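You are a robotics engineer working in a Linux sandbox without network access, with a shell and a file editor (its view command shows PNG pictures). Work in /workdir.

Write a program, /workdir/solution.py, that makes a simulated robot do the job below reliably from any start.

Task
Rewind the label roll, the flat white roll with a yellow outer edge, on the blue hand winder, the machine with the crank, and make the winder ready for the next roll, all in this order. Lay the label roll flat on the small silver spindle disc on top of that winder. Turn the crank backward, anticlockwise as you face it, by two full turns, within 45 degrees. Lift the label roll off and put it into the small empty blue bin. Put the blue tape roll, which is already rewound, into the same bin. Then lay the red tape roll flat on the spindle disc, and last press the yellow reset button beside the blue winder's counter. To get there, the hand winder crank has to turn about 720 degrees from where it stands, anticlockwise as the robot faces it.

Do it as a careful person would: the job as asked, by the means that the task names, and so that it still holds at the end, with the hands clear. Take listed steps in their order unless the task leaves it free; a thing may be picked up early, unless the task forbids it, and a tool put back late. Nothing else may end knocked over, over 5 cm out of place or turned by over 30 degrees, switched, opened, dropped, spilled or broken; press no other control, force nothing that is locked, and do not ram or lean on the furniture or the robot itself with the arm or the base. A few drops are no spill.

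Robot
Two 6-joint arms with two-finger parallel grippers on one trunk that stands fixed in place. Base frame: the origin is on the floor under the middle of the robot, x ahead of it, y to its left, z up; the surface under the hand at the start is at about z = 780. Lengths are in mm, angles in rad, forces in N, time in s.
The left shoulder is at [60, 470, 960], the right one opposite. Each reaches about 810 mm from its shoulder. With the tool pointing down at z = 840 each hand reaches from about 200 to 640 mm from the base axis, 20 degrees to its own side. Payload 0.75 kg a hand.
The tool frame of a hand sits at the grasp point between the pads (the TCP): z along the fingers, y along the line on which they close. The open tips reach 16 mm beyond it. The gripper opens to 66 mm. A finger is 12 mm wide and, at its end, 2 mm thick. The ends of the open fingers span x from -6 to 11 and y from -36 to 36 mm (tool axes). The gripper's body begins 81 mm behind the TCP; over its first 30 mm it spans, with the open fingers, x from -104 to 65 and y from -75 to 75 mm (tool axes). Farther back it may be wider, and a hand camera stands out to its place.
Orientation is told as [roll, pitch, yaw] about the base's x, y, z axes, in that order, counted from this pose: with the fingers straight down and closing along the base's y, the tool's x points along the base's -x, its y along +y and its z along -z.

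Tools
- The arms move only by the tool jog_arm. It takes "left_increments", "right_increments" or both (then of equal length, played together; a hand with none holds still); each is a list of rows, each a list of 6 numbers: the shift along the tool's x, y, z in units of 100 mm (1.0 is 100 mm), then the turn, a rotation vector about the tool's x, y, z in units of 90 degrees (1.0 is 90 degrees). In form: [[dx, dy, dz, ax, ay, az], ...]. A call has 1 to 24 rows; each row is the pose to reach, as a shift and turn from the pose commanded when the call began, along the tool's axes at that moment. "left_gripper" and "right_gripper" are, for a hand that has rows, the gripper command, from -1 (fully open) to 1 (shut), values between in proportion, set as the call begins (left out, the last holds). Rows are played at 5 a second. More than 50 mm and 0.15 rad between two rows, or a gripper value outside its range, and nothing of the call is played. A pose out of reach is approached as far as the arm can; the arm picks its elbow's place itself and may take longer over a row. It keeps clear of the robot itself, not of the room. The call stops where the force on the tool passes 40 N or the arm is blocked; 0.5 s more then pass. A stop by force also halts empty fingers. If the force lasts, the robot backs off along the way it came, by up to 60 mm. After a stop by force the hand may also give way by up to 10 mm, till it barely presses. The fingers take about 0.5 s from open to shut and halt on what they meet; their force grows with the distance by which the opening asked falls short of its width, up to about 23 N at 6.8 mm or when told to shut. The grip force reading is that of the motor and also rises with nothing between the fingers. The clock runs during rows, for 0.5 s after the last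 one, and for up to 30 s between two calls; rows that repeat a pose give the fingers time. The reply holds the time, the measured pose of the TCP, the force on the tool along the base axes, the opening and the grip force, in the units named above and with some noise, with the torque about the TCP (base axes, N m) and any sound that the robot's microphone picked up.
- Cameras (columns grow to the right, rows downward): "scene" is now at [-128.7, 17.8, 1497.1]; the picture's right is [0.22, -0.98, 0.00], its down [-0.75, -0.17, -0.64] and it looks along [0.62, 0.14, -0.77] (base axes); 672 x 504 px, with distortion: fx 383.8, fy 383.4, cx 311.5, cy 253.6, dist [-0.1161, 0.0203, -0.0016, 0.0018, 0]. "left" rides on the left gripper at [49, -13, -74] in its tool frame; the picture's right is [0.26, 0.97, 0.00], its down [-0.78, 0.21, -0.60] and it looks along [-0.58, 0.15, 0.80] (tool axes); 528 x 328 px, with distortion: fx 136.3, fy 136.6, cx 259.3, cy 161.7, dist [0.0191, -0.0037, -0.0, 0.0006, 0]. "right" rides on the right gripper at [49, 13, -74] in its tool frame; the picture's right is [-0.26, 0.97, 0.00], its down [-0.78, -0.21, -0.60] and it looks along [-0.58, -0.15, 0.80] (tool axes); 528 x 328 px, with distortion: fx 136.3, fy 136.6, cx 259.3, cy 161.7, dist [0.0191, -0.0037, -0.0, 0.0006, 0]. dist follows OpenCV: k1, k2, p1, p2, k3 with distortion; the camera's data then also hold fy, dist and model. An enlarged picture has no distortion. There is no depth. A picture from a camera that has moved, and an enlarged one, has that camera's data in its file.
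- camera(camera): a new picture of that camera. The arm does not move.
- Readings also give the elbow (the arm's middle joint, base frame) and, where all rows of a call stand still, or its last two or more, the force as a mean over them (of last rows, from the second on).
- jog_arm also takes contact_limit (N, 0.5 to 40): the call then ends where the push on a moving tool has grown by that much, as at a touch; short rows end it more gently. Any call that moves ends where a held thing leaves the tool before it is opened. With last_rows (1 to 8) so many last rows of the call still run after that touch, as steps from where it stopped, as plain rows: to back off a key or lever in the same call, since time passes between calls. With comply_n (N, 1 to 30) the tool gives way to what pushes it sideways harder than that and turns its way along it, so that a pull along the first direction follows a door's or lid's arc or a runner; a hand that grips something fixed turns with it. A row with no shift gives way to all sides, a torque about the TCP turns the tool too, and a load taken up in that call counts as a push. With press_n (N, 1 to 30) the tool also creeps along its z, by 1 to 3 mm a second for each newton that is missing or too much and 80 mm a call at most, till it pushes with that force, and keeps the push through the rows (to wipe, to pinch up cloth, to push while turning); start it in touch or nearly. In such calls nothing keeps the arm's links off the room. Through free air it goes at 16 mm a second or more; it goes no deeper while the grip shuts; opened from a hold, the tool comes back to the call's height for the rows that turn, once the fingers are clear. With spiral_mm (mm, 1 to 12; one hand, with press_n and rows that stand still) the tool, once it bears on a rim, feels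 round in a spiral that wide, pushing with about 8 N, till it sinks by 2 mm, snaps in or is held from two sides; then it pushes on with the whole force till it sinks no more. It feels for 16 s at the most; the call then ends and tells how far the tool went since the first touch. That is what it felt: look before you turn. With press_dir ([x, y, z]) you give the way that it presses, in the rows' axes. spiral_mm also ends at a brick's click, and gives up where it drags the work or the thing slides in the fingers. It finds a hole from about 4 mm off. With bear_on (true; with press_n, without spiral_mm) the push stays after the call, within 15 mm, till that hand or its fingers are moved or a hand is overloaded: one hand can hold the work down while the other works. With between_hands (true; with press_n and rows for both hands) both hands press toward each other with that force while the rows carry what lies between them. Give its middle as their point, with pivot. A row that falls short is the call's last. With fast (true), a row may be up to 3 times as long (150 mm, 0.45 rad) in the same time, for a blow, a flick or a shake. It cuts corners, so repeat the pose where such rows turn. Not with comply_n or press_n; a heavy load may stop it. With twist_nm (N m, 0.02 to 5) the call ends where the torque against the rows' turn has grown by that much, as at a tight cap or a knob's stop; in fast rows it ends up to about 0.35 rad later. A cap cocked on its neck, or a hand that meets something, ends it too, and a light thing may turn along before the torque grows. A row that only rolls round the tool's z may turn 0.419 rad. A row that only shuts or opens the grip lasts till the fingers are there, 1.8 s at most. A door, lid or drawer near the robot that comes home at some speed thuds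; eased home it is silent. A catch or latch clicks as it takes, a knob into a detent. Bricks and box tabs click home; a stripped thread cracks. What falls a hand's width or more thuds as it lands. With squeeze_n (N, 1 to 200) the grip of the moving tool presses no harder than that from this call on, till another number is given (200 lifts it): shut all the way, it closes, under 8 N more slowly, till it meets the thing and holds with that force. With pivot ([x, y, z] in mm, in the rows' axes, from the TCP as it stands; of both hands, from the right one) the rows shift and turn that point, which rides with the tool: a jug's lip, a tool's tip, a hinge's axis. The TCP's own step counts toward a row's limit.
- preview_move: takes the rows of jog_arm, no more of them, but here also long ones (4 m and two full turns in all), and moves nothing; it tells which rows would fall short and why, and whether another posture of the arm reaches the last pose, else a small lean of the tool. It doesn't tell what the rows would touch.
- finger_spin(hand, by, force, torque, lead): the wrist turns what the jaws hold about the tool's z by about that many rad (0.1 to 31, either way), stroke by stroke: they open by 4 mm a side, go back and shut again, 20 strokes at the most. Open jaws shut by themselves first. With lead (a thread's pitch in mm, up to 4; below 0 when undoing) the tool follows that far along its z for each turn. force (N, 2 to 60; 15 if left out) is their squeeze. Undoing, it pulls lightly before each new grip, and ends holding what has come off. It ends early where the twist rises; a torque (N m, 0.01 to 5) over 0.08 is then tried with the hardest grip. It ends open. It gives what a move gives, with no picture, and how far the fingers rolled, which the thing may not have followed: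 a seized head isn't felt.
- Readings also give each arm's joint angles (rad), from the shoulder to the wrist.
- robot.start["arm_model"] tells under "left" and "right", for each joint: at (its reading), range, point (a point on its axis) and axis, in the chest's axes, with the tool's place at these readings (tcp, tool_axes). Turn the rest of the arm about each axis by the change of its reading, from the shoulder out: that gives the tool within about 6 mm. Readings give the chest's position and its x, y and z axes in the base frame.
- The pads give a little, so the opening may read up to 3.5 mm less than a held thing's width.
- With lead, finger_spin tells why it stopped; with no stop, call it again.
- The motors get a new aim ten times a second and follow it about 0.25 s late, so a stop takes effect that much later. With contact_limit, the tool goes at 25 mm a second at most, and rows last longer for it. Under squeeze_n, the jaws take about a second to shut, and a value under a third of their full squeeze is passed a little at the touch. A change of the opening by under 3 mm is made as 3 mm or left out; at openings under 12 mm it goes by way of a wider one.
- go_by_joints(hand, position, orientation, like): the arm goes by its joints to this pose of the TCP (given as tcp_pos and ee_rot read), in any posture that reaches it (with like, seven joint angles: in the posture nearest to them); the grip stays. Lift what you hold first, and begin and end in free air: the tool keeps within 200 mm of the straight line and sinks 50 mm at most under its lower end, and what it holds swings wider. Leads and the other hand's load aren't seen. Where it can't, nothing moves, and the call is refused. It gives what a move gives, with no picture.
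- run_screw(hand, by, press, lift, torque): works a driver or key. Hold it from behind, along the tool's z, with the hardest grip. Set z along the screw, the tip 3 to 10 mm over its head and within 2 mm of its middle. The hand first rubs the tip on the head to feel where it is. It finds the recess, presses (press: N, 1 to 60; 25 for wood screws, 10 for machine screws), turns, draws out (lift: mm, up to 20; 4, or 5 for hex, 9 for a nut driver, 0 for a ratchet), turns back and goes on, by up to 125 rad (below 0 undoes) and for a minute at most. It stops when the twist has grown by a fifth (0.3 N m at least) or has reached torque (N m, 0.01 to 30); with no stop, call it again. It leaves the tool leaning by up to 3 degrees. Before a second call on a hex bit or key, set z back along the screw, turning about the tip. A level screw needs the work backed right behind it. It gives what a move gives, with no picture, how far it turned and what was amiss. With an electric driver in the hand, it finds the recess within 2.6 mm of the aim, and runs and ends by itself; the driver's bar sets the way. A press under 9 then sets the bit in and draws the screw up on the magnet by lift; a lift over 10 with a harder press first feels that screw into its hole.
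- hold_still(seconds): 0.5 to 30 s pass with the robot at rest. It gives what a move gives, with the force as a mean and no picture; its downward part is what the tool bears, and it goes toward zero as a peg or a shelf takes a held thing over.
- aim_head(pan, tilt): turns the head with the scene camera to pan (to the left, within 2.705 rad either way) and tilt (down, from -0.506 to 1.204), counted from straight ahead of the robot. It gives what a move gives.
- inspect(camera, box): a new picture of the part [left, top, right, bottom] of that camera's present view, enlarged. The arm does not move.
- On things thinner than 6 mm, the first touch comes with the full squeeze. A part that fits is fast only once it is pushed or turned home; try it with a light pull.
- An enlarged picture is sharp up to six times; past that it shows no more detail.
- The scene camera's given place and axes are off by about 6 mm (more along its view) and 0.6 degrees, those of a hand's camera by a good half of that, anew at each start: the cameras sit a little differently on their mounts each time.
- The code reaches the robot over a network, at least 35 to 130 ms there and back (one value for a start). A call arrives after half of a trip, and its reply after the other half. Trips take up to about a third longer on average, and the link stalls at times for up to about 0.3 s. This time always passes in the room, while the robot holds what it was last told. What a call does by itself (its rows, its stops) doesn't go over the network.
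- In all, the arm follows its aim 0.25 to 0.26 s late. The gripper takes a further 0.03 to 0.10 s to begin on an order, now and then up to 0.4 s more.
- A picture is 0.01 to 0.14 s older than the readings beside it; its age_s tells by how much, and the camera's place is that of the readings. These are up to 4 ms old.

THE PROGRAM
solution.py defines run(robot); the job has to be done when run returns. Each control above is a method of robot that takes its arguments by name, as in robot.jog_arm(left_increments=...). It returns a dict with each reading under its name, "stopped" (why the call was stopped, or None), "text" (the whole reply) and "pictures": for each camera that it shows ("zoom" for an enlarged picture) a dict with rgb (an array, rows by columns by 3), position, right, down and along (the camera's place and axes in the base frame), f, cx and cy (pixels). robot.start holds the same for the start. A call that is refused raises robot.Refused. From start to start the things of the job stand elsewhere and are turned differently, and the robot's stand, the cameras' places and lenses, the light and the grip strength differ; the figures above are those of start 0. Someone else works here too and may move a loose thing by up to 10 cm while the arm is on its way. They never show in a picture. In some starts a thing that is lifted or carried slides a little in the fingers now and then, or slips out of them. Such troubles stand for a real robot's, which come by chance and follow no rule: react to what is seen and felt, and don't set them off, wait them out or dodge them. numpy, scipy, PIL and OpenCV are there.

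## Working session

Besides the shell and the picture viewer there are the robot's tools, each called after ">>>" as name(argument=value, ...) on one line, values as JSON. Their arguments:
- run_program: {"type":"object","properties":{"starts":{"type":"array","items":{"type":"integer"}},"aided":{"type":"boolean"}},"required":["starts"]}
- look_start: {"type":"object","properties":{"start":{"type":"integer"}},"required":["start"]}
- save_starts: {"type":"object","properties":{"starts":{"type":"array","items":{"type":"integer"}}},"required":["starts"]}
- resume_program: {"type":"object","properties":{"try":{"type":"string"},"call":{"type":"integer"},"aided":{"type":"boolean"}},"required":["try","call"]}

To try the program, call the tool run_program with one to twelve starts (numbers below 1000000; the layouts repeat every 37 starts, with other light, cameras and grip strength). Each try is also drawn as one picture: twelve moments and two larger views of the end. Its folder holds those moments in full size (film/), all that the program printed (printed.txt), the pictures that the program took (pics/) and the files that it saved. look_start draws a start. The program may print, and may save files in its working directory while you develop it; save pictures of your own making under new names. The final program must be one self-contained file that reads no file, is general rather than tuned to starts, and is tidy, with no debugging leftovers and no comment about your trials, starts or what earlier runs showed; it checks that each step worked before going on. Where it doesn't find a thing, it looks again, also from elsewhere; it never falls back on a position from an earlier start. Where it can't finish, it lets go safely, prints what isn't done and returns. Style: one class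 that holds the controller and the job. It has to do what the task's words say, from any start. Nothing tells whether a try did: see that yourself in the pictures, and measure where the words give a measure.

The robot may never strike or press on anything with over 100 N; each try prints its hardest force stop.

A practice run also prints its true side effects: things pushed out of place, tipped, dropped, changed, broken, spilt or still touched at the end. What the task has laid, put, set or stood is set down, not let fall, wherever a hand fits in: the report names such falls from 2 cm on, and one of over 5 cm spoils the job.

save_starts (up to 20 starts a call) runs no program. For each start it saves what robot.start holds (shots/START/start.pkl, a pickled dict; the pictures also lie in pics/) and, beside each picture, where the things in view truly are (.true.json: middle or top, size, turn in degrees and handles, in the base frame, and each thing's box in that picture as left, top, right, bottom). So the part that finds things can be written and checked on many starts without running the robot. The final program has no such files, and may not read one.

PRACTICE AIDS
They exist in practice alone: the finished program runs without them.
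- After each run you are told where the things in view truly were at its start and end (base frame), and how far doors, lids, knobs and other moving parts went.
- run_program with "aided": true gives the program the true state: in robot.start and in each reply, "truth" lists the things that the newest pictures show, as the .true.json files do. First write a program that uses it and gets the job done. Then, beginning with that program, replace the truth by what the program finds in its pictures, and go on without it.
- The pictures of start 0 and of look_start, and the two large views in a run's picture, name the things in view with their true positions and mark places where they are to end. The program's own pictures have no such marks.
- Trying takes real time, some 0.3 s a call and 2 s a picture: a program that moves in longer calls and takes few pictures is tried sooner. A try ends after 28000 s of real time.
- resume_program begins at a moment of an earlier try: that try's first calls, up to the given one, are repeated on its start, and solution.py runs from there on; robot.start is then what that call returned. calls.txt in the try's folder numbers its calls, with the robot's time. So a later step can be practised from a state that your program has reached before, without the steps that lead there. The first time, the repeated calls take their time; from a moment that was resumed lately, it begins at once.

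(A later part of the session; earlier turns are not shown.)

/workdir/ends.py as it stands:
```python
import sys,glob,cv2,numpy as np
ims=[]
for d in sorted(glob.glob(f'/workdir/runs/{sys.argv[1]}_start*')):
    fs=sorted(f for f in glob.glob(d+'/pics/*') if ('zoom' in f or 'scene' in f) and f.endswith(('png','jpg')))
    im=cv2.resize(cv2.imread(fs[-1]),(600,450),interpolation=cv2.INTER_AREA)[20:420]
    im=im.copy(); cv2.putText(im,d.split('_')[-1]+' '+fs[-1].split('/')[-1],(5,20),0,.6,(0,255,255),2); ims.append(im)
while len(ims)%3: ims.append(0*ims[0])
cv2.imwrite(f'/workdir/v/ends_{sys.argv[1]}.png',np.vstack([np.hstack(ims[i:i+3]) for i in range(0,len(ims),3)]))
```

>>> run_program(starts=[135,136,137,138,139,140,141,142,143,144,145,146], aided=false)

```text
start 135: the program ran to its end; ended at 566 s after 374 calls; force stops 0; side effects: none; picture: runs/023_start135/film.png
truly, at the start (base frame, mm): tag roll middle [389.0, 47.0, 793.0], turned -166.0 degrees; hand winder spindle top [690.0, 290.0, 944.0], turned -90.0 degrees; hand winder crank middle [539.0, 290.0, 900.0], turned to -0.0 degrees (shut 0.0, open 360.0); wound bin middle [417.0, -165.0, 815.0], turned 180.0 degrees; tape roll middle [556.0, -79.0, 789.0], turned -177.0 degrees; tape roll middle [663.0, -122.0, 789.0], turned 180.0 degrees; hand winder reset button middle [566.0, 65.0, 860.0], slid to -0.0 (shut 0.0, open 6.0); wire offcut middle [412.0, 160.0, 784.0], turned -1.0 degrees; wire offcut middle [366.0, 295.0, 784.0], turned 57.0 degrees; wire offcut middle [497.0, 57.0, 784.0], turned -111.0 degrees
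truly, at the end (base frame, mm): tag roll middle [432.0, -206.0, 797.0], turned -167.0 degrees; hand winder spindle top [690.0, 290.0, 944.0], turned -71.0 degrees; hand winder crank middle [539.0, 288.0, 900.0], turned to -716.8 degrees (shut 0.0, open 360.0); wound bin middle [419.0, -161.0, 815.0], turned 180.0 degrees; tape roll middle [402.0, -124.0, 793.0], turned -168.0 degrees; tape roll middle [690.0, 294.0, 953.0], turned -90.0 degrees; hand winder reset button middle [566.0, 65.0, 860.0], slid to -0.0 (shut 0.0, open 6.0); slot liner former power switch middle [564.0, -510.0, 842.0], turned to 0.0 degrees (shut 0.0, open 90.0); bobbin middle [386.0, 695.0, 800.0], turned 180.0 degrees; wire offcut middle [366.0, 295.0, 784.0], turned 57.0 degrees; bobbin middle [378.0, 780.0, 800.0], turned -154.0 degrees; slot liner former guard middle [687.0, -555.0, 978.0], turned to -0.0 degrees (shut 0.0, open 95.0); slot liner former creasing roller middle [710.0, -550.0, 950.0], turned to 0.0 degrees (shut 0.0, open 360.0); wire offcut middle [412.0, 160.0, 784.0], turned -1.0 degrees; hand winder spindle middle [690.0, 290.0, 939.0], turned to -4301.0 degrees (shut 0.0, open 360.0); bobbin middle [391.0, 865.0, 800.0], turned -143.0 degrees
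truly, parts that move: hand winder crank turns from 0 (shut) to 360 (open) degrees: -0 at the start, -716.9 to 0.1 on the way, -716.8 at the end; hand winder reset button slides from 0 (shut) to 6 (open) mm: -0 at the start, -0 to 6 on the way, -0 at the end; coil winder start button slides from 0 (shut) to 6 (open) mm: -0 at the start, -0 to -0 on the way, -0 at the end; coil winder reset button slides from 0 (shut) to 6 (open) mm: -0 at the start, -0 to -0 on the way, -0 at the end; hand winder spindle turns from 0 (shut) to 360 (open) degrees: -0 at the start, -4301.6 to 0.8 on the way, -4301 at the end; slot liner former power switch turns from 0 (shut) to 90 (open) degrees: 0 at the start, 0 to 0 on the way, 0 at the end; slot liner former guard turns from 0 (shut) to 95 (open) degrees: -0 at the start, -0 to -0 on the way, -0 at the end; hand winder spindle turns from 0 (shut) to 360 (open) degrees: -0 at the start, -0 to -0 on the way, -0 at the end
The job is done.

start 136: the program ran to its end; ended at 515 s after 343 calls; force stops 0; side effects: none; picture: runs/023_start136/film.png
truly, at the start (base frame, mm): tag roll middle [323.0, 69.0, 793.0], turned -165.0 degrees; hand winder spindle top [690.0, 340.0, 944.0], turned -90.0 degrees; hand winder crank middle [539.0, 340.0, 900.0], turned to -0.0 degrees (shut 0.0, open 360.0); wound bin middle [366.0, -115.0, 815.0], turned -180.0 degrees; tape roll middle [493.0, -49.0, 789.0], turned -1.0 degrees; tape roll middle [594.0, -96.0, 789.0], turned 77.0 degrees; hand winder reset button middle [566.0, 115.0, 860.0], slid to -0.0 (shut 0.0, open 6.0); wire offcut middle [361.0, 210.0, 784.0], turned -1.0 degrees; wire offcut middle [315.0, 345.0, 784.0], turned 58.0 degrees; wire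 offcut middle [446.0, 107.0, 784.0], turned -111.0 degrees; slot liner former power switch middle [564.0, -460.0, 842.0], turned to 0.0 degrees (shut 0.0, open 90.0); slot liner former guard middle [688.0, -505.0, 978.0], turned to -0.0 degrees (shut 0.0, open 95.0)
truly, at the end (base frame, mm): tag roll middle [354.0, -163.0, 797.0], turned -65.0 degrees; hand winder spindle top [690.0, 340.0, 944.0], turned -43.0 degrees; hand winder crank middle [539.0, 335.0, 899.0], turned to -712.2 degrees (shut 0.0, open 360.0); wound bin middle [366.0, -114.0, 815.0], turned 180.0 degrees; tape roll middle [348.0, -78.0, 793.0], turned 14.0 degrees; tape roll middle [689.0, 341.0, 953.0], turned 133.0 degrees; hand winder reset button middle [566.0, 115.0, 860.0], slid to -0.0 (shut 0.0, open 6.0); wire offcut middle [315.0, 345.0, 784.0], turned 58.0 degrees; slot liner former power switch middle [564.0, -460.0, 842.0], turned to 0.0 degrees (shut 0.0, open 90.0); bobbin middle [386.0, 745.0, 800.0], turned 180.0 degrees; coil winder start button middle [516.0, 710.0, 845.0], slid to -0.0 (shut 0.0, open 6.0); wire offcut middle [361.0, 210.0, 784.0], turned -1.0 degrees; slot liner former guard middle [688.0, -505.0, 978.0], turned to -0.0 degrees (shut 0.0, open 95.0); coil winder reset button middle [516.0, 780.0, 845.0], slid to -0.0 (shut 0.0, open 6.0); bobbin middle [378.0, 830.0, 800.0], turned -154.0 degrees; slot liner former creasing roller middle [710.0, -500.0, 950.0], turned to 0.0 degrees (shut 0.0, open 360.0)
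truly, parts that move: hand winder crank turns from 0 (shut) to 360 (open) degrees: -0 at the start, -712.2 to 0.4 on the way, -712.2 at the end; hand winder reset button slides from 0 (shut) to 6 (open) mm: -0 at the start, -0 to 6 on the way, -0 at the end; slot liner former power switch turns from 0 (shut) to 90 (open) degrees: 0 at the start, 0 to 0 on the way, 0 at the end; slot liner former guard turns from 0 (shut) to 95 (open) degrees: -0 at the start, -0 to -0 on the way, -0 at the end; coil winder start button slides from 0 (shut) to 6 (open) mm: -0 at the start, -0 to -0 on the way, -0 at the end; coil winder reset button slides from 0 (shut) to 6 (open) mm: -0 at the start, -0 to -0 on the way, -0 at the end; hand winder spindle turns from 0 (shut) to 360 (open) degrees: -0 at the start, -4273.3 to 2.5 on the way, -4273 at the end; slot liner former start button slides from 0 (shut) to 6 (open) mm: -0 at the start, -0 to -0 on the way, -0 at the end
The job is done.

start 137: the program ran to its end; ended at 536 s after 363 calls; force stops 0; side effects: none; picture: runs/023_start137/film.png
truly, at the start (base frame, mm): tag roll middle [323.0, 66.0, 793.0], turned -176.0 degrees; hand winder spindle top [690.0, 340.0, 944.0], turned -90.0 degrees; hand winder crank middle [539.0, 340.0, 900.0], turned to -0.0 degrees (shut 0.0, open 360.0); wound bin middle [353.0, -115.0, 815.0], turned -180.0 degrees; tape roll middle [509.0, -60.0, 789.0], turned -67.0 degrees; tape roll middle [634.0, -83.0, 789.0], turned 129.0 degrees; hand winder reset button middle [566.0, 115.0, 860.0], slid to -0.0 (shut 0.0, open 6.0); wire offcut middle [348.0, 210.0, 784.0], turned -1.0 degrees; wire offcut middle [302.0, 345.0, 784.0], turned 58.0 degrees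; wire offcut middle [433.0, 107.0, 784.0], turned -111.0 degrees; slot liner former power switch middle [564.0, -460.0, 842.0], turned to 0.0 degrees (shut 0.0, open 90.0); slot liner former guard middle [688.0, -505.0, 978.0], turned to -0.0 degrees (shut 0.0, open 95.0)
truly, at the end (base frame, mm): tag roll middle [345.0, -161.0, 797.0], turned -135.0 degrees; hand winder spindle top [690.0, 340.0, 944.0], turned -90.0 degrees; hand winder crank middle [539.0, 340.0, 900.0], turned to -719.9 degrees (shut 0.0, open 360.0); wound bin middle [354.0, -114.0, 815.0], turned -180.0 degrees; tape roll middle [374.0, -77.0, 793.0], turned -58.0 degrees; tape roll middle [688.0, 339.0, 953.0], turned -164.0 degrees; hand winder reset button middle [566.0, 115.0, 860.0], slid to -0.0 (shut 0.0, open 6.0); wire offcut middle [302.0, 345.0, 784.0], turned 58.0 degrees; slot liner former power switch middle [564.0, -460.0, 842.0], turned to 0.0 degrees (shut 0.0, open 90.0); coil winder start button middle [516.0, 710.0, 845.0], slid to -0.0 (shut 0.0, open 6.0); bobbin middle [386.0, 745.0, 800.0], turned 180.0 degrees; slot liner former guard middle [688.0, -505.0, 978.0], turned to -0.0 degrees (shut 0.0, open 95.0); wire offcut middle [348.0, 210.0, 784.0], turned -1.0 degrees; coil winder reset button middle [516.0, 780.0, 845.0], slid to -0.0 (shut 0.0, open 6.0); slot liner former creasing roller middle [710.0, -500.0, 950.0], turned to 0.0 degrees (shut 0.0, open 360.0); bobbin middle [378.0, 830.0, 800.0], turned -154.0 degrees
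truly, parts that move: hand winder crank turns from 0 (shut) to 360 (open) degrees: -0 at the start, -720 to -0 on the way, -719.9 at the end; hand winder reset button slides from 0 (shut) to 6 (open) mm: -0 at the start, -0 to 6 on the way, -0 at the end; slot liner former power switch turns from 0 (shut) to 90 (open) degrees: 0 at the start, 0 to 0 on the way, 0 at the end; slot liner former guard turns from 0 (shut) to 95 (open) degrees: -0 at the start, -0 to -0 on the way, -0 at the end; coil winder start button slides from 0 (shut) to 6 (open) mm: -0 at the start, -0 to -0 on the way, -0 at the end; coil winder reset button slides from 0 (shut) to 6 (open) mm: -0 at the start, -0 to -0 on the way, -0 at the end; hand winder spindle turns from 0 (shut) to 360 (open) degrees: -0 at the start, -4319.9 to -0 on the way, -4319.7 at the end; hand winder spindle turns from 0 (shut) to 360 (open) degrees: -0 at the start, -0 to -0 on the way, -0 at the end
A step went wrong: stopped in row 5 (left hand): the held thing left the tool; the commanded pose is now the measured one
The job is done.

start 138: the program ran to its end; ended at 579 s after 383 calls; force stops 0; side effects: none; picture: runs/023_start138/film.png
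truly, at the start (base frame, mm): tag roll middle [319.0, 73.0, 793.0], turned 179.0 degrees; hand winder spindle top [690.0, 340.0, 944.0], turned -90.0 degrees; hand winder crank middle [539.0, 340.0, 900.0], turned to -0.0 degrees (shut 0.0, open 360.0); wound bin middle [410.0, -117.0, 815.0], turned 174.0 degrees; tape roll middle [549.0, -5.0, 789.0], turned 95.0 degrees; tape roll middle [652.0, -145.0, 789.0], turned 84.0 degrees; hand winder reset button middle [566.0, 115.0, 860.0], slid to -0.0 (shut 0.0, open 6.0); wire offcut middle [395.0, 250.0, 784.0], turned -1.0 degrees; slot liner former power switch middle [564.0, -460.0, 842.0], turned to 0.0 degrees (shut 0.0, open 90.0); slot liner former guard middle [688.0, -505.0, 978.0], turned to -0.0 degrees (shut 0.0, open 95.0); wire offcut middle [349.0, 385.0, 784.0], turned 58.0 degrees; wire offcut middle [480.0, 147.0, 784.0], turned -111.0 degrees
truly, at the end (base frame, mm): tag roll middle [423.0, -163.0, 797.0], turned -56.0 degrees; hand winder spindle top [690.0, 340.0, 944.0], turned -50.0 degrees; hand winder crank middle [539.0, 336.0, 900.0], turned to -713.3 degrees (shut 0.0, open 360.0); wound bin middle [413.0, -118.0, 815.0], turned 175.0 degrees; tape roll middle [398.0, -81.0, 793.0], turned 36.0 degrees; tape roll middle [689.0, 343.0, 953.0], turned -169.0 degrees; hand winder reset button middle [566.0, 115.0, 860.0], slid to -0.0 (shut 0.0, open 6.0); wire offcut middle [349.0, 385.0, 784.0], turned 58.0 degrees; slot liner former power switch middle [564.0, -460.0, 842.0], turned to 0.0 degrees (shut 0.0, open 90.0); coil winder start button middle [516.0, 710.0, 845.0], slid to -0.0 (shut 0.0, open 6.0); bobbin middle [386.0, 745.0, 800.0], turned 180.0 degrees; wire offcut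 middle [395.0, 250.0, 784.0], turned -1.0 degrees; slot liner former guard middle [688.0, -505.0, 978.0], turned to -0.0 degrees (shut 0.0, open 95.0); coil winder reset button middle [516.0, 780.0, 845.0], slid to -0.0 (shut 0.0, open 6.0); slot liner former start button middle [566.0, -750.0, 848.0], slid to -0.0 (shut 0.0, open 6.0); bobbin middle [378.0, 830.0, 800.0], turned -154.0 degrees
truly, parts that move: hand winder crank turns from 0 (shut) to 360 (open) degrees: -0 at the start, -713.3 to 0.3 on the way, -713.3 at the end; hand winder reset button slides from 0 (shut) to 6 (open) mm: -0 at the start, -0 to 6 on the way, -0 at the end; slot liner former power switch turns from 0 (shut) to 90 (open) degrees: 0 at the start, 0 to 0 on the way, 0 at the end; slot liner former guard turns from 0 (shut) to 95 (open) degrees: -0 at the start, -0 to -0 on the way, -0 at the end; coil winder start button slides from 0 (shut) to 6 (open) mm: -0 at the start, -0 to -0 on the way, -0 at the end; coil winder reset button slides from 0 (shut) to 6 (open) mm: -0 at the start, -0 to -0 on the way, -0 at the end; hand winder spindle turns from 0 (shut) to 360 (open) degrees: -0 at the start, -4279.9 to 2 on the way, -4279.9 at the end; slot liner former creasing roller turns from 0 (shut) to 360 (open) degrees: 0 at the start, 0 to 0 on the way, 0 at the end
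The job is done.

start 139: the program ran to its end; ended at 577 s after 391 calls; force stops 0; side effects: none; picture: runs/023_start139/film.png
truly, at the start (base frame, mm): tag roll middle [370.0, 84.0, 793.0], turned 180.0 degrees; hand winder spindle top [690.0, 340.0, 944.0], turned -90.0 degrees; hand winder crank middle [539.0, 340.0, 900.0], turned to -0.0 degrees (shut 0.0, open 360.0); wound bin middle [367.0, -100.0, 815.0], turned -12.0 degrees; tape roll middle [543.0, 17.0, 789.0], turned -118.0 degrees; tape roll middle [659.0, -108.0, 789.0], turned -93.0 degrees; hand winder reset button middle [566.0, 115.0, 860.0], slid to -0.0 (shut 0.0, open 6.0); wire offcut middle [395.0, 254.0, 784.0], turned -1.0 degrees; wire offcut middle [349.0, 389.0, 784.0], turned 57.0 degrees; wire offcut middle [480.0, 151.0, 784.0], turned -111.0 degrees
truly, at the end (base frame, mm): tag roll middle [399.0, -58.0, 797.0], turned -104.0 degrees; hand winder spindle top [690.0, 340.0, 944.0], turned -61.0 degrees; hand winder crank middle [539.0, 337.0, 900.0], turned to -715.1 degrees (shut 0.0, open 360.0); wound bin middle [374.0, -101.0, 815.0], turned -13.0 degrees; tape roll middle [351.0, -132.0, 793.0], turned -174.0 degrees; tape roll middle [688.0, 335.0, 953.0], turned -42.0 degrees; hand winder reset button middle [566.0, 115.0, 860.0], slid to -0.0 (shut 0.0, open 6.0); wire offcut middle [349.0, 389.0, 784.0], turned 57.0 degrees; slot liner former power switch middle [564.0, -460.0, 842.0], turned to 0.0 degrees (shut 0.0, open 90.0); bobbin middle [386.0, 745.0, 800.0], turned 180.0 degrees; coil winder start button middle [516.0, 710.0, 845.0], slid to -0.0 (shut 0.0, open 6.0); wire offcut middle [395.0, 254.0, 784.0], turned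 -1.0 degrees; slot liner former guard middle [687.0, -505.0, 978.0], turned to -0.0 degrees (shut 0.0, open 95.0); coil winder reset button middle [516.0, 780.0, 845.0], slid to -0.0 (shut 0.0, open 6.0); bobbin middle [378.0, 830.0, 800.0], turned -154.0 degrees; slot liner former creasing roller middle [710.0, -500.0, 950.0], turned to 0.0 degrees (shut 0.0, open 360.0)
truly, parts that move: hand winder crank turns from 0 (shut) to 360 (open) degrees: -0 at the start, -715.1 to 0.1 on the way, -715.1 at the end; hand winder reset button slides from 0 (shut) to 6 (open) mm: -0 at the start, -0 to 5.8 on the way, -0 at the end; coil winder start button slides from 0 (shut) to 6 (open) mm: -0 at the start, -0 to -0 on the way, -0 at the end; coil winder reset button slides from 0 (shut) to 6 (open) mm: -0 at the start, -0 to -0 on the way, -0 at the end; hand winder spindle turns from 0 (shut) to 360 (open) degrees: -0 at the start, -4290.6 to 0.6 on the way, -4290.5 at the end; hand winder spindle turns from 0 (shut) to 360 (open) degrees: -0 at the start, -0 to -0 on the way, -0 at the end; slot liner former power switch turns from 0 (shut) to 90 (open) degrees: 0 at the start, 0 to 0 on the way, 0 at the end; slot liner former guard turns from 0 (shut) to 95 (open) degrees: -0 at the start, -0 to -0 on the way, -0 at the end
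A step went wrong: the label roll has been moved
A step went wrong: stopped in row 5 (right hand): the held thing left the tool; the commanded pose is now the measured one
The job is done.

start 140: the program ran to its end; ended at 525 s after 368 calls; force stops 0; side effects: none; picture: runs/023_start140/film.png
truly, at the start (base frame, mm): tag roll middle [312.0, 48.0, 793.0], turned 91.0 degrees; hand winder spindle top [690.0, 340.0, 944.0], turned -90.0 degrees; hand winder crank middle [539.0, 340.0, 900.0], turned to -0.0 degrees (shut 0.0, open 360.0); wound bin middle [374.0, -115.0, 815.0], turned -180.0 degrees; tape roll middle [520.0, -97.0, 789.0], turned 83.0 degrees; tape roll middle [673.0, -115.0, 789.0], turned 111.0 degrees; hand winder reset button middle [566.0, 115.0, 860.0], slid to -0.0 (shut 0.0, open 6.0); wire offcut middle [369.0, 210.0, 784.0], turned -1.0 degrees; wire offcut middle [323.0, 345.0, 784.0], turned 58.0 degrees; slot liner former power switch middle [564.0, -460.0, 842.0], turned to 0.0 degrees (shut 0.0, open 90.0); wire offcut middle [454.0, 107.0, 784.0], turned -111.0 degrees; slot liner former guard middle [688.0, -505.0, 978.0], turned to -0.0 degrees (shut 0.0, open 95.0)
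truly, at the end (base frame, mm): tag roll middle [362.0, -163.0, 797.0], turned 141.0 degrees; hand winder spindle top [690.0, 340.0, 944.0], turned -83.0 degrees; hand winder crank middle [539.0, 339.0, 900.0], turned to -718.9 degrees (shut 0.0, open 360.0); wound bin middle [373.0, -114.0, 815.0], turned 179.0 degrees; tape roll middle [360.0, -77.0, 793.0], turned 88.0 degrees; tape roll middle [690.0, 343.0, 953.0], turned -178.0 degrees; hand winder reset button middle [566.0, 115.0, 860.0], slid to -0.0 (shut 0.0, open 6.0); wire offcut middle [323.0, 345.0, 784.0], turned 58.0 degrees; slot liner former power switch middle [564.0, -460.0, 842.0], turned to 0.0 degrees (shut 0.0, open 90.0); bobbin middle [386.0, 745.0, 800.0], turned 180.0 degrees; coil winder start button middle [516.0, 710.0, 845.0], slid to -0.0 (shut 0.0, open 6.0); slot liner former guard middle [688.0, -505.0, 978.0], turned to -0.0 degrees (shut 0.0, open 95.0); coil winder reset button middle [516.0, 780.0, 845.0], slid to -0.0 (shut 0.0, open 6.0); wire offcut middle [369.0, 210.0, 784.0], turned -1.0 degrees; bobbin middle [378.0, 830.0, 800.0], turned -154.0 degrees; slot liner former creasing roller middle [710.0, -500.0, 950.0], turned to 0.0 degrees (shut 0.0, open 360.0)
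truly, parts that move: hand winder crank turns from 0 (shut) to 360 (open) degrees: -0 at the start, -719 to 0.5 on the way, -718.9 at the end; hand winder reset button slides from 0 (shut) to 6 (open) mm: -0 at the start, -0 to 6 on the way, -0 at the end; slot liner former power switch turns from 0 (shut) to 90 (open) degrees: 0 at the start, 0 to 0 on the way, 0 at the end; slot liner former guard turns from 0 (shut) to 95 (open) degrees: -0 at the start, -0 to -0 on the way, -0 at the end; coil winder start button slides from 0 (shut) to 6 (open) mm: -0 at the start, -0 to -0 on the way, -0 at the end; coil winder reset button slides from 0 (shut) to 6 (open) mm: -0 at the start, -0 to -0 on the way, -0 at the end; hand winder spindle turns from 0 (shut) to 360 (open) degrees: -0 at the start, -4314.3 to 2.9 on the way, -4313.4 at the end; slot liner former start button slides from 0 (shut) to 6 (open) mm: -0 at the start, -0 to -0 on the way, -0 at the end
A step went wrong: the label roll is not where it was
The job is done.

start 141: the program ran to its end; ended at 600 s after 414 calls; force stops 0; side effects: none; picture: runs/023_start141/film.png
truly, at the start (base frame, mm): tag roll middle [345.0, 99.0, 793.0], turned 57.0 degrees; hand winder spindle top [690.0, 340.0, 944.0], turned -90.0 degrees; hand winder crank middle [539.0, 340.0, 900.0], turned to -0.0 degrees (shut 0.0, open 360.0); wound bin middle [367.0, -106.0, 815.0], turned -85.0 degrees; tape roll middle [533.0, 7.0, 789.0], turned -174.0 degrees; tape roll middle [565.0, -99.0, 789.0], turned 162.0 degrees; hand winder reset button middle [566.0, 115.0, 860.0], slid to -0.0 (shut 0.0, open 6.0); wire offcut middle [395.0, 236.0, 784.0], turned -1.0 degrees; wire offcut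 middle [349.0, 371.0, 784.0], turned 58.0 degrees; slot liner former power switch middle [564.0, -460.0, 842.0], turned to 0.0 degrees (shut 0.0, open 90.0); wire offcut middle [480.0, 133.0, 784.0], turned -111.0 degrees; slot liner former guard middle [688.0, -505.0, 978.0], turned to -0.0 degrees (shut 0.0, open 95.0)
truly, at the end (base frame, mm): tag roll middle [415.0, -113.0, 797.0], turned 91.0 degrees; hand winder spindle top [690.0, 340.0, 944.0], turned -53.0 degrees; hand winder crank middle [539.0, 336.0, 900.0], turned to -713.8 degrees (shut 0.0, open 360.0); wound bin middle [367.0, -109.0, 815.0], turned -85.0 degrees; tape roll middle [331.0, -129.0, 793.0], turned 100.0 degrees; tape roll middle [689.0, 344.0, 953.0], turned -92.0 degrees; hand winder reset button middle [566.0, 115.0, 860.0], slid to -0.0 (shut 0.0, open 6.0); wire offcut middle [349.0, 371.0, 784.0], turned 58.0 degrees; slot liner former power switch middle [564.0, -460.0, 842.0], turned to 0.0 degrees (shut 0.0, open 90.0); bobbin middle [386.0, 745.0, 800.0], turned 180.0 degrees; coil winder start button middle [516.0, 710.0, 845.0], slid to -0.0 (shut 0.0, open 6.0); wire offcut middle [395.0, 236.0, 784.0], turned -1.0 degrees; slot liner former guard middle [688.0, -505.0, 978.0], turned to -0.0 degrees (shut 0.0, open 95.0); coil winder reset button middle [516.0, 780.0, 845.0], slid to -0.0 (shut 0.0, open 6.0); bobbin middle [378.0, 830.0, 800.0], turned -154.0 degrees; slot liner former creasing roller middle [710.0, -500.0, 950.0], turned to 0.0 degrees (shut 0.0, open 360.0)
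truly, parts that move: hand winder crank turns from 0 (shut) to 360 (open) degrees: -0 at the start, -714.2 to 0.4 on the way, -713.8 at the end; hand winder reset button slides from 0 (shut) to 6 (open) mm: -0 at the start, -0 to 6 on the way, -0 at the end; slot liner former power switch turns from 0 (shut) to 90 (open) degrees: 0 at the start, 0 to 0 on the way, 0 at the end; slot liner former guard turns from 0 (shut) to 95 (open) degrees: -0 at the start, -0 to -0 on the way, -0 at the end; coil winder start button slides from 0 (shut) to 6 (open) mm: -0 at the start, -0 to -0 on the way, -0 at the end; coil winder reset button slides from 0 (shut) to 6 (open) mm: -0 at the start, -0 to -0 on the way, -0 at the end; hand winder spindle turns from 0 (shut) to 360 (open) degrees: -0 at the start, -4285 to 2.3 on the way, -4283 at the end; hand winder spindle turns from 0 (shut) to 360 (open) degrees: -0 at the start, -0 to -0 on the way, -0 at the end
A step went wrong: the label roll is not where it was
The job is done.

start 142: the program ran to its end; ended at 649 s after 423 calls; force stops 0; side effects: none; picture: runs/023_start142/film.png
truly, at the start (base frame, mm): tag roll middle [366.0, 54.0, 793.0], turned -79.0 degrees; hand winder spindle top [690.0, 340.0, 944.0], turned -90.0 degrees; hand winder crank middle [539.0, 340.0, 900.0], turned to -0.0 degrees (shut 0.0, open 360.0); wound bin middle [359.0, -127.0, 815.0], turned -87.0 degrees; tape roll middle [480.0, 15.0, 789.0], turned 101.0 degrees; tape roll middle [527.0, -106.0, 789.0], turned -83.0 degrees; hand winder reset button middle [566.0, 115.0, 860.0], slid to -0.0 (shut 0.0, open 6.0); wire offcut middle [373.0, 210.0, 784.0], turned -1.0 degrees; wire offcut middle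 [327.0, 345.0, 784.0], turned 57.0 degrees; wire offcut middle [458.0, 107.0, 784.0], turned -111.0 degrees
truly, at the end (base frame, mm): tag roll middle [408.0, -108.0, 797.0], turned -95.0 degrees; hand winder spindle top [690.0, 340.0, 944.0], turned -88.0 degrees; hand winder crank middle [539.0, 340.0, 900.0], turned to -719.7 degrees (shut 0.0, open 360.0); wound bin middle [360.0, -124.0, 815.0], turned -86.0 degrees; tape roll middle [325.0, -146.0, 793.0], turned 82.0 degrees; tape roll middle [687.0, 343.0, 953.0], turned -41.0 degrees; hand winder reset button middle [566.0, 115.0, 860.0], slid to -0.0 (shut 0.0, open 6.0); wire offcut middle [327.0, 345.0, 784.0], turned 57.0 degrees; slot liner former power switch middle [564.0, -460.0, 842.0], turned to 0.0 degrees (shut 0.0, open 90.0); bobbin middle [386.0, 745.0, 800.0], turned 180.0 degrees; coil winder start button middle [516.0, 710.0, 845.0], slid to -0.0 (shut 0.0, open 6.0); slot liner former guard middle [687.0, -505.0, 978.0], turned to -0.0 degrees (shut 0.0, open 95.0); wire offcut middle [373.0, 210.0, 784.0], turned -1.0 degrees; coil winder reset button middle [516.0, 780.0, 845.0], slid to -0.0 (shut 0.0, open 6.0); slot liner former creasing roller middle [710.0, -500.0, 950.0], turned to 0.0 degrees (shut 0.0, open 360.0); bobbin middle [378.0, 830.0, 800.0], turned -154.0 degrees
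truly, parts that move: hand winder crank turns from 0 (shut) to 360 (open) degrees: -0 at the start, -719.9 to -0 on the way, -719.7 at the end; hand winder reset button slides from 0 (shut) to 6 (open) mm: -0 at the start, -0 to 6 on the way, -0 at the end; coil winder start button slides from 0 (shut) to 6 (open) mm: -0 at the start, -0 to -0 on the way, -0 at the end; coil winder reset button slides from 0 (shut) to 6 (open) mm: -0 at the start, -0 to -0 on the way, -0 at the end; hand winder spindle turns from 0 (shut) to 360 (open) degrees: -0 at the start, -4319.3 to -0 on the way, -4318 at the end; hand winder spindle turns from 0 (shut) to 360 (open) degrees: -0 at the start, -0 to -0 on the way, -0 at the end; slot liner former power switch turns from 0 (shut) to 90 (open) degrees: 0 at the start, 0 to 0 on the way, 0 at the end; slot liner former guard turns from 0 (shut) to 95 (open) degrees: -0 at the start, -0 to -0 on the way, -0 at the end
A step went wrong: the red tape roll has been moved
The job is done.

start 143: the program ran to its end; ended at 612 s after 395 calls; force stops 7, the hardest at 40 N; side effects: none; picture: runs/023_start143/film.png
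truly, at the start (base frame, mm): tag roll middle [370.0, 99.0, 793.0], turned -180.0 degrees; hand winder spindle top [690.0, 340.0, 944.0], turned -90.0 degrees; hand winder crank middle [539.0, 340.0, 900.0], turned to -0.0 degrees (shut 0.0, open 360.0); wound bin middle [368.0, -84.0, 815.0], turned -22.0 degrees; tape roll middle [542.0, 17.0, 789.0], turned 170.0 degrees; tape roll middle [603.0, -125.0, 789.0], turned 141.0 degrees; hand winder reset button middle [566.0, 115.0, 860.0], slid to -0.0 (shut 0.0, open 6.0); wire offcut middle [395.0, 269.0, 784.0], turned -1.0 degrees; slot liner former power switch middle [564.0, -460.0, 842.0], turned to 0.0 degrees (shut 0.0, open 90.0); wire offcut middle [349.0, 404.0, 784.0], turned 58.0 degrees; wire offcut middle [480.0, 166.0, 784.0], turned -111.0 degrees; slot liner former guard middle [688.0, -505.0, 978.0], turned to -0.0 degrees (shut 0.0, open 95.0)
truly, at the end (base frame, mm): tag roll middle [404.0, -46.0, 797.0], turned -80.0 degrees; hand winder spindle top [690.0, 340.0, 944.0], turned -66.0 degrees; hand winder crank middle [539.0, 338.0, 900.0], turned to -716.0 degrees (shut 0.0, open 360.0); wound bin middle [371.0, -84.0, 815.0], turned -23.0 degrees; tape roll middle [343.0, -107.0, 793.0], turned 100.0 degrees; tape roll middle [688.0, 339.0, 953.0], turned 150.0 degrees; hand winder reset button middle [566.0, 115.0, 860.0], slid to -0.0 (shut 0.0, open 6.0); wire offcut middle [349.0, 404.0, 784.0], turned 58.0 degrees; slot liner former power switch middle [564.0, -460.0, 842.0], turned to 0.0 degrees (shut 0.0, open 90.0); wire offcut middle [395.0, 269.0, 784.0], turned -1.0 degrees; coil winder start button middle [516.0, 710.0, 845.0], slid to -0.0 (shut 0.0, open 6.0); bobbin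 middle [386.0, 745.0, 800.0], turned 180.0 degrees; slot liner former guard middle [688.0, -505.0, 978.0], turned to -0.0 degrees (shut 0.0, open 95.0); slot liner former creasing roller middle [710.0, -500.0, 950.0], turned to 0.0 degrees (shut 0.0, open 360.0); hand winder spindle middle [690.0, 340.0, 939.0], turned to -4296.3 degrees (shut 0.0, open 360.0); coil winder reset button middle [516.0, 780.0, 845.0], slid to -0.0 (shut 0.0, open 6.0)
truly, parts that move: hand winder crank turns from 0 (shut) to 360 (open) degrees: -0 at the start, -716 to 0.3 on the way, -716 at the end; hand winder reset button slides from 0 (shut) to 6 (open) mm: -0 at the start, -0 to 5 on the way, -0 at the end; slot liner former power switch turns from 0 (shut) to 90 (open) degrees: 0 at the start, 0 to 0 on the way, 0 at the end; slot liner former guard turns from 0 (shut) to 95 (open) degrees: -0 at the start, -0 to -0 on the way, -0 at the end; coil winder start button slides from 0 (shut) to 6 (open) mm: -0 at the start, -0 to -0 on the way, -0 at the end; coil winder reset button slides from 0 (shut) to 6 (open) mm: -0 at the start, -0 to -0 on the way, -0 at the end; hand winder spindle turns from 0 (shut) to 360 (open) degrees: -0 at the start, -4296.3 to 1.9 on the way, -4296.3 at the end; hand winder spindle turns from 0 (shut) to 360 (open) degrees: -0 at the start, -0 to -0 on the way, -0 at the end
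A step went wrong: stopped in row 4 (left hand): the force on the tool passed its limit at 40 N (the readings are from after the stop); the commanded pose is now the measured one
A step went wrong: stopped in row 2 (left hand): the force on the tool passed its limit at 40 N (the readings are from after the stop); the commanded pose is now the measured one
A step went wrong: the left arm is too short for this way
The job is done.

start 144: the program ran to its end; ended at 577 s after 397 calls; force stops 0; side effects: none; picture: runs/023_start144/film.png
truly, at the start (base frame, mm): tag roll middle [319.0, 35.0, 793.0], turned 148.0 degrees; hand winder spindle top [690.0, 290.0, 944.0], turned -90.0 degrees; hand winder crank middle [539.0, 290.0, 900.0], turned to -0.0 degrees (shut 0.0, open 360.0); wound bin middle [350.0, -165.0, 815.0], turned -180.0 degrees; tape roll middle [512.0, 47.0, 789.0], turned 178.0 degrees; tape roll middle [619.0, -131.0, 789.0], turned 128.0 degrees; hand winder reset button middle [566.0, 65.0, 860.0], slid to -0.0 (shut 0.0, open 6.0); wire offcut middle [345.0, 160.0, 784.0], turned -1.0 degrees; wire offcut middle [299.0, 295.0, 784.0], turned 58.0 degrees; slot liner former power switch middle [564.0, -510.0, 842.0], turned to 0.0 degrees (shut 0.0, open 90.0); slot liner former guard middle [688.0, -555.0, 978.0], turned to -0.0 degrees (shut 0.0, open 95.0); wire offcut middle [430.0, 57.0, 784.0], turned -111.0 degrees
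truly, at the end (base frame, mm): tag roll middle [368.0, -207.0, 797.0], turned -154.0 degrees; hand winder spindle top [690.0, 290.0, 944.0], turned -83.0 degrees; hand winder crank middle [539.0, 289.0, 900.0], turned to -718.8 degrees (shut 0.0, open 360.0); wound bin middle [352.0, -166.0, 815.0], turned -179.0 degrees; tape roll middle [333.0, -129.0, 793.0], turned 100.0 degrees; tape roll middle [690.0, 294.0, 953.0], turned -163.0 degrees; hand winder reset button middle [566.0, 65.0, 860.0], slid to -0.0 (shut 0.0, open 6.0); slot liner former power switch middle [564.0, -510.0, 842.0], turned to 0.0 degrees (shut 0.0, open 90.0); wire offcut middle [299.0, 295.0, 784.0], turned 58.0 degrees; bobbin middle [386.0, 695.0, 800.0], turned 180.0 degrees; coil winder start button middle [516.0, 660.0, 845.0], slid to -0.0 (shut 0.0, open 6.0); slot liner former guard middle [688.0, -555.0, 978.0], turned to -0.0 degrees (shut 0.0, open 95.0); bobbin middle [378.0, 780.0, 800.0], turned -154.0 degrees; slot liner former creasing roller middle [710.0, -550.0, 950.0], turned to 0.0 degrees (shut 0.0, open 360.0); wire offcut middle [345.0, 160.0, 784.0], turned -1.0 degrees; hand winder spindle middle [690.0, 290.0, 939.0], turned to -4312.9 degrees (shut 0.0, open 360.0)
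truly, parts that move: hand winder crank turns from 0 (shut) to 360 (open) degrees: -0 at the start, -719.2 to 0.4 on the way, -718.8 at the end; hand winder reset button slides from 0 (shut) to 6 (open) mm: -0 at the start, -0 to 6 on the way, -0 at the end; slot liner former power switch turns from 0 (shut) to 90 (open) degrees: 0 at the start, 0 to 0 on the way, 0 at the end; slot liner former guard turns from 0 (shut) to 95 (open) degrees: -0 at the start, -0 to -0 on the way, -0 at the end; coil winder start button slides from 0 (shut) to 6 (open) mm: -0 at the start, -0 to -0 on the way, -0 at the end; coil winder reset button slides from 0 (shut) to 6 (open) mm: -0 at the start, -0 to -0 on the way, -0 at the end; hand winder spindle turns from 0 (shut) to 360 (open) degrees: -0 at the start, -4314.9 to 2.6 on the way, -4312.9 at the end; slot liner former creasing roller turns from 0 (shut) to 360 (open) degrees: 0 at the start, 0 to 0 on the way, 0 at the end
The job is done.

start 145: the program ran to its end; ended at 517 s after 363 calls; force stops 0; side effects: none; picture: runs/023_start145/film.png
truly, at the start (base frame, mm): tag roll middle [317.0, 131.0, 793.0], turned -146.0 degrees; hand winder spindle top [690.0, 390.0, 944.0], turned -90.0 degrees; hand winder crank middle [539.0, 390.0, 900.0], turned to -0.0 degrees (shut 0.0, open 360.0); wound bin middle [371.0, -65.0, 815.0], turned -180.0 degrees; tape roll middle [539.0, 132.0, 789.0], turned 166.0 degrees; tape roll middle [630.0, -95.0, 789.0], turned 177.0 degrees; hand winder reset button middle [566.0, 165.0, 860.0], slid to -0.0 (shut 0.0, open 6.0); wire offcut middle [366.0, 260.0, 784.0], turned -1.0 degrees; slot liner former power switch middle [564.0, -410.0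, 842.0], turned to 0.0 degrees (shut 0.0, open 90.0); slot liner former guard middle [688.0, -455.0, 978.0], turned to -0.0 degrees (shut 0.0, open 95.0); wire offcut middle [320.0, 395.0, 784.0], turned 58.0 degrees; wire offcut middle [451.0, 157.0, 784.0], turned -111.0 degrees
truly, at the end (base frame, mm): tag roll middle [358.0, -116.0, 797.0], turned -20.0 degrees; hand winder spindle top [690.0, 390.0, 944.0], turned -40.0 degrees; hand winder crank middle [539.0, 385.0, 899.0], turned to -711.6 degrees (shut 0.0, open 360.0); wound bin middle [370.0, -69.0, 815.0], turned -179.0 degrees; tape roll middle [393.0, -36.0, 793.0], turned 128.0 degrees; tape roll middle [690.0, 392.0, 953.0], turned -82.0 degrees; hand winder reset button middle [566.0, 165.0, 860.0], slid to -0.0 (shut 0.0, open 6.0); wire offcut middle [320.0, 395.0, 784.0], turned 58.0 degrees; slot liner former power switch middle [564.0, -410.0, 842.0], turned to 0.0 degrees (shut 0.0, open 90.0); wire offcut middle [366.0, 260.0, 784.0], turned -1.0 degrees; coil winder start button middle [516.0, 760.0, 845.0], slid to -0.0 (shut 0.0, open 6.0); bobbin middle [386.0, 795.0, 800.0], turned 180.0 degrees; slot liner former guard middle [688.0, -455.0, 978.0], turned to -0.0 degrees (shut 0.0, open 95.0); slot liner former creasing roller middle [710.0, -450.0, 950.0], turned to 0.0 degrees (shut 0.0, open 360.0); hand winder spindle middle [690.0, 390.0, 939.0], turned to -4269.5 degrees (shut 0.0, open 360.0); slot lining bench first drawer middle [467.0, -590.0, 627.0], slid to 0.0 (shut 0.0, open 340.0)
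truly, parts that move: hand winder crank turns from 0 (shut) to 360 (open) degrees: -0 at the start, -711.6 to -0 on the way, -711.6 at the end; hand winder reset button slides from 0 (shut) to 6 (open) mm: -0 at the start, -0 to 6 on the way, -0 at the end; slot liner former power switch turns from 0 (shut) to 90 (open) degrees: 0 at the start, 0 to 0 on the way, 0 at the end; slot liner former guard turns from 0 (shut) to 95 (open) degrees: -0 at the start, -0 to -0 on the way, -0 at the end; coil winder start button slides from 0 (shut) to 6 (open) mm: -0 at the start, -0 to -0 on the way, -0 at the end; hand winder spindle turns from 0 (shut) to 360 (open) degrees: -0 at the start, -4269.6 to -0 on the way, -4269.5 at the end; coil winder reset button slides from 0 (shut) to 6 (open) mm: -0 at the start, -0 to -0 on the way, -0 at the end; slot liner former start button slides from 0 (shut) to 6 (open) mm: -0 at the start, -0 to -0 on the way, -0 at the end
A step went wrong: the left arm is too short for this way
The job is done.

start 146: the program ran to its end; ended at 622 s after 422 calls; force stops 0; side effects: none; picture: runs/023_start146/film.png
truly, at the start (base frame, mm): tag roll middle [369.0, 47.0, 793.0], turned -95.0 degrees; hand winder spindle top [690.0, 290.0, 944.0], turned -90.0 degrees; hand winder crank middle [539.0, 290.0, 900.0], turned to -0.0 degrees (shut 0.0, open 360.0); wound bin middle [370.0, -93.0, 815.0], turned 91.0 degrees; tape roll middle [544.0, -33.0, 789.0], turned 122.0 degrees; tape roll middle [670.0, -179.0, 789.0], turned 57.0 degrees; hand winder reset button middle [566.0, 65.0, 860.0], slid to -0.0 (shut 0.0, open 6.0); wire offcut middle [395.0, 209.0, 784.0], turned -1.0 degrees; wire offcut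 middle [480.0, 106.0, 784.0], turned -111.0 degrees; wire offcut middle [349.0, 344.0, 784.0], turned 57.0 degrees
truly, at the end (base frame, mm): tag roll middle [326.0, -86.0, 797.0], turned -31.0 degrees; hand winder spindle top [690.0, 290.0, 944.0], turned -60.0 degrees; hand winder crank middle [539.0, 287.0, 900.0], turned to -715.0 degrees (shut 0.0, open 360.0); wound bin middle [370.0, -92.0, 815.0], turned 91.0 degrees; tape roll middle [407.0, -108.0, 793.0], turned 149.0 degrees; tape roll middle [692.0, 293.0, 953.0], turned -163.0 degrees; hand winder reset button middle [566.0, 65.0, 860.0], slid to -0.0 (shut 0.0, open 6.0); wire offcut middle [349.0, 344.0, 784.0], turned 57.0 degrees; slot liner former power switch middle [564.0, -510.0, 842.0], turned to 0.0 degrees (shut 0.0, open 90.0); bobbin middle [386.0, 695.0, 800.0], turned 180.0 degrees; coil winder start button middle [516.0, 660.0, 845.0], slid to -0.0 (shut 0.0, open 6.0); bobbin middle [378.0, 780.0, 800.0], turned -154.0 degrees; slot liner former guard middle [687.0, -555.0, 978.0], turned to -0.0 degrees (shut 0.0, open 95.0); wire offcut middle [395.0, 209.0, 784.0], turned -1.0 degrees; slot liner former creasing roller middle [710.0, -550.0, 950.0], turned to 0.0 degrees (shut 0.0, open 360.0); hand winder spindle middle [690.0, 290.0, 939.0], turned to -4290.1 degrees (shut 0.0, open 360.0)
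truly, parts that move: hand winder crank turns from 0 (shut) to 360 (open) degrees: -0 at the start, -715.1 to 0.6 on the way, -715 at the end; hand winder reset button slides from 0 (shut) to 6 (open) mm: -0 at the start, -0 to 6 on the way, -0 at the end; hand winder spindle turns from 0 (shut) to 360 (open) degrees: -0 at the start, -4290.6 to 3.8 on the way, -4290.1 at the end; coil winder start button slides from 0 (shut) to 6 (open) mm: -0 at the start, -0 to -0 on the way, -0 at the end; coil winder reset button slides from 0 (shut) to 6 (open) mm: -0 at the start, -0 to -0 on the way, -0 at the end; slot liner former guard turns from 0 (shut) to 95 (open) degrees: -0 at the start, -0 to -0 on the way, -0 at the end; slot liner former creasing roller turns from 0 (shut) to 360 (open) degrees: 0 at the start, 0 to 0 on the way, 0 at the end; slot liner former power switch turns from 0 (shut) to 90 (open) degrees: 0 at the start, 0 to 0 on the way, 0 at the end
A step went wrong: the blue tape roll has been moved
The job is done.
```

```bash
cd /workdir && cp job.py solution.py && grep -n -B4 -A3 "REPLY.*force\|too short" runs/023_start143/log.txt | cut -c1-200; python3 ends.py 023
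```

```text
274-c234 t358    move l [379 -103 861] err [1.1 -1.9 4.6] 0.5d n 1 F [16 -24 0]
275-c235 t359    move l [379 -103 855] err [1.2 -1.9 5.9] 0.5d n 1 F [15 -24 -1]
276-c236 t360    move l [379 -103 849] err [1.1 -2.3 9.6] 0.8d n 1 F [14 -21 1]
277-c237 t361    push #41 got 26.4 of 36 truth {}
278:c238 t361    REPLY jog_arm [] stopped in row 4 (left hand): the force on the tool passed its limit at 40 N (th
279-c238 t362    put #41 EXC Retry('stopped in row 4 (left hand): the force on the tool passed its limit at 40 N (the readings are from after the stop); the commanded pose is now the measur []
280-c238 t362   bring #41 EXC Retry('stopped in row 4 (left hand): the force on the tool passed its limit at 40 N (the readings are from after the stop); the commanded pose is now the measur []
281-c238 t362  withdraw 
282:c239 t362   REPLY jog_arm [] stopped in row 3 (left hand): the force on the tool passed its limit at 40 N (th
283-c240 t364   move l [371 -98 899] err [-1.3 0.1 -4.2] 0.4d n 2 F [13 -20 -3]
284-c240 t364  bring blue tape roll bin
285:c241 t364   REPLY jog_arm [] stopped in row 2 (left hand): the force on the tool passed its limit at 40 N (th
286-c243 t372   travel l [412 494 883] err [1.4 -0.3 0.5] tilt 34 q [0.19 -0.03 2.40 -0.86 0.40 1.32] r274 trim [-5 -1 -5 40 3 -40]
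287-c244 t372   find_bin #42 [364 -71 780][-0 0 -113] ['[0.69 0.87]', '[0.43 0.88]', '[0.43 0.87]']
288-c244 t372   find_roll #42 label roll [395 -38 798][1 1 0] 0.89 ['[0.89 0.62]', '[0.88 0.61]', '[0.51 0.14]']
--
301-c250 t390    still_there #45 [0.34]
302-c251 t390    load #46 [0.60 1.00] d [0.1 -0.2 -1.0] [-0.4 1.2 0.0] grip [-6.1 34.4 14.8] gap 13.9
303-c251 t390    corr l [-0.5 -0.8 2.7] [1.2 1.5 -0.9] shift [-3.7 13.3 10.4] tw [0.1 -2.1 -2.5]
304-c251 t390    sight_well #46 [0.36 0.55 0.08 0.52 0.53 0.53 0.35 0.52 0.50 0.51 0.53 0.34 0.37 0.31 0.33]
305:c252 t390    REPLY jog_arm [] stopped in row 3 (left hand): the force on the tool passed its limit at 40 N (th
306:c253 t395    REPLY jog_arm [] stopped in row 3 (left hand): the force on the tool passed its limit at 40 N (th
307:c254 t396    REPLY jog_arm [] stopped in row 2 (left hand): the force on the tool passed its limit at 40 N (th
308-c254 t397    put #46 EXC Retry('stopped in row 2 (left hand): the force on the tool passed its limit at 40 N (the readings are from after the stop); the commanded pose is now the measur ['[0.51 0.
309-c254 t397   bring #46 EXC Retry('stopped in row 2 (left hand): the force on the tool passed its limit at 40 N (the readings are from after the stop); the commanded pose is now the measur ['[0.51 0
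310-c254 t397  withdraw 
--
321-c261 t419    load #49 [0.60 0.98] d [0.4 -2.6 2.8] [1.8 -1.3 0.0] grip [-6.1 34.7 12.3] gap 13.9
322-c261 t419    corr l [3.5 0.4 2.0] [0.1 2.1 -0.1] shift [-0.2 13.7 12.4] tw [1.9 -2.5 -3.7]
323-c261 t419    sight_well #49 [0.37 0.21 0.30 0.62 0.64 0.64 0.62]
324-c262 t423    move l [382 -101 895] err [0.9 -0.6 2.4] 0.4d n 1 F [-21 31 -3]
325:c266 t425    REPLY jog_arm [] stopped in row 1 (left hand): the force on the tool passed its limit at 40 N (th
326-c267 t427    move l [382 -101 884] err [1.3 -0.9 3.3] 0.7d n 5 F [6 -9 -6]
327-c268 t427    load #50 [0.61 1.00] d [1.4 -0.3 -1.5] [-2.5 -4.8 -0.0] grip [-6.3 34.3 15.9] gap 13.3
328-c268 t427    still_there #50 [0.27]
329-c269 t427    load #51 [0.60 1.00] d [0.1 -0.0 0.1] [-0.1 -0.2 0.0] grip [-6.3 34.3 15.9] gap 13.3
330-c269 t427    corr l [-0.5 2.2 -3.3] [-0.3 -1.4 0.1] shift [-0.7 15.9 9.1] tw [0.7 -2.5 -3.0]
331-c269 t427    sight_well #51 [0.55 0.36 0.28 0.47 0.49 0.48 0.51 0.51 0.51 0.52 0.49 0.51 0.52 0.49 0.32]
332:c269 t427    put #51 EXC Retry('the left arm is too short for this way') ['[0.52 0.37]', '[0.49 0.37]', '[0.51 0.37]', '[0.52 0.37]', '[0.49 0.37]', '[0.32 0.71]']
333:c269 t427   bring #51 EXC Retry('the left arm is too short for this way') ['[0.52 0.37]', '[0.49 0.37]', '[0.51 0.37]', '[0.52 0.37]', '[0.49 0.37]', '[0.32 0.71]']
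334-c269 t427  withdraw 
335-c270 t433   move l [381 -98 924] err [1.1 -0.9 3.3] 0.5d n 1 F [-2 2 -9]
336-c270 t433  bring blue tape roll bin
```

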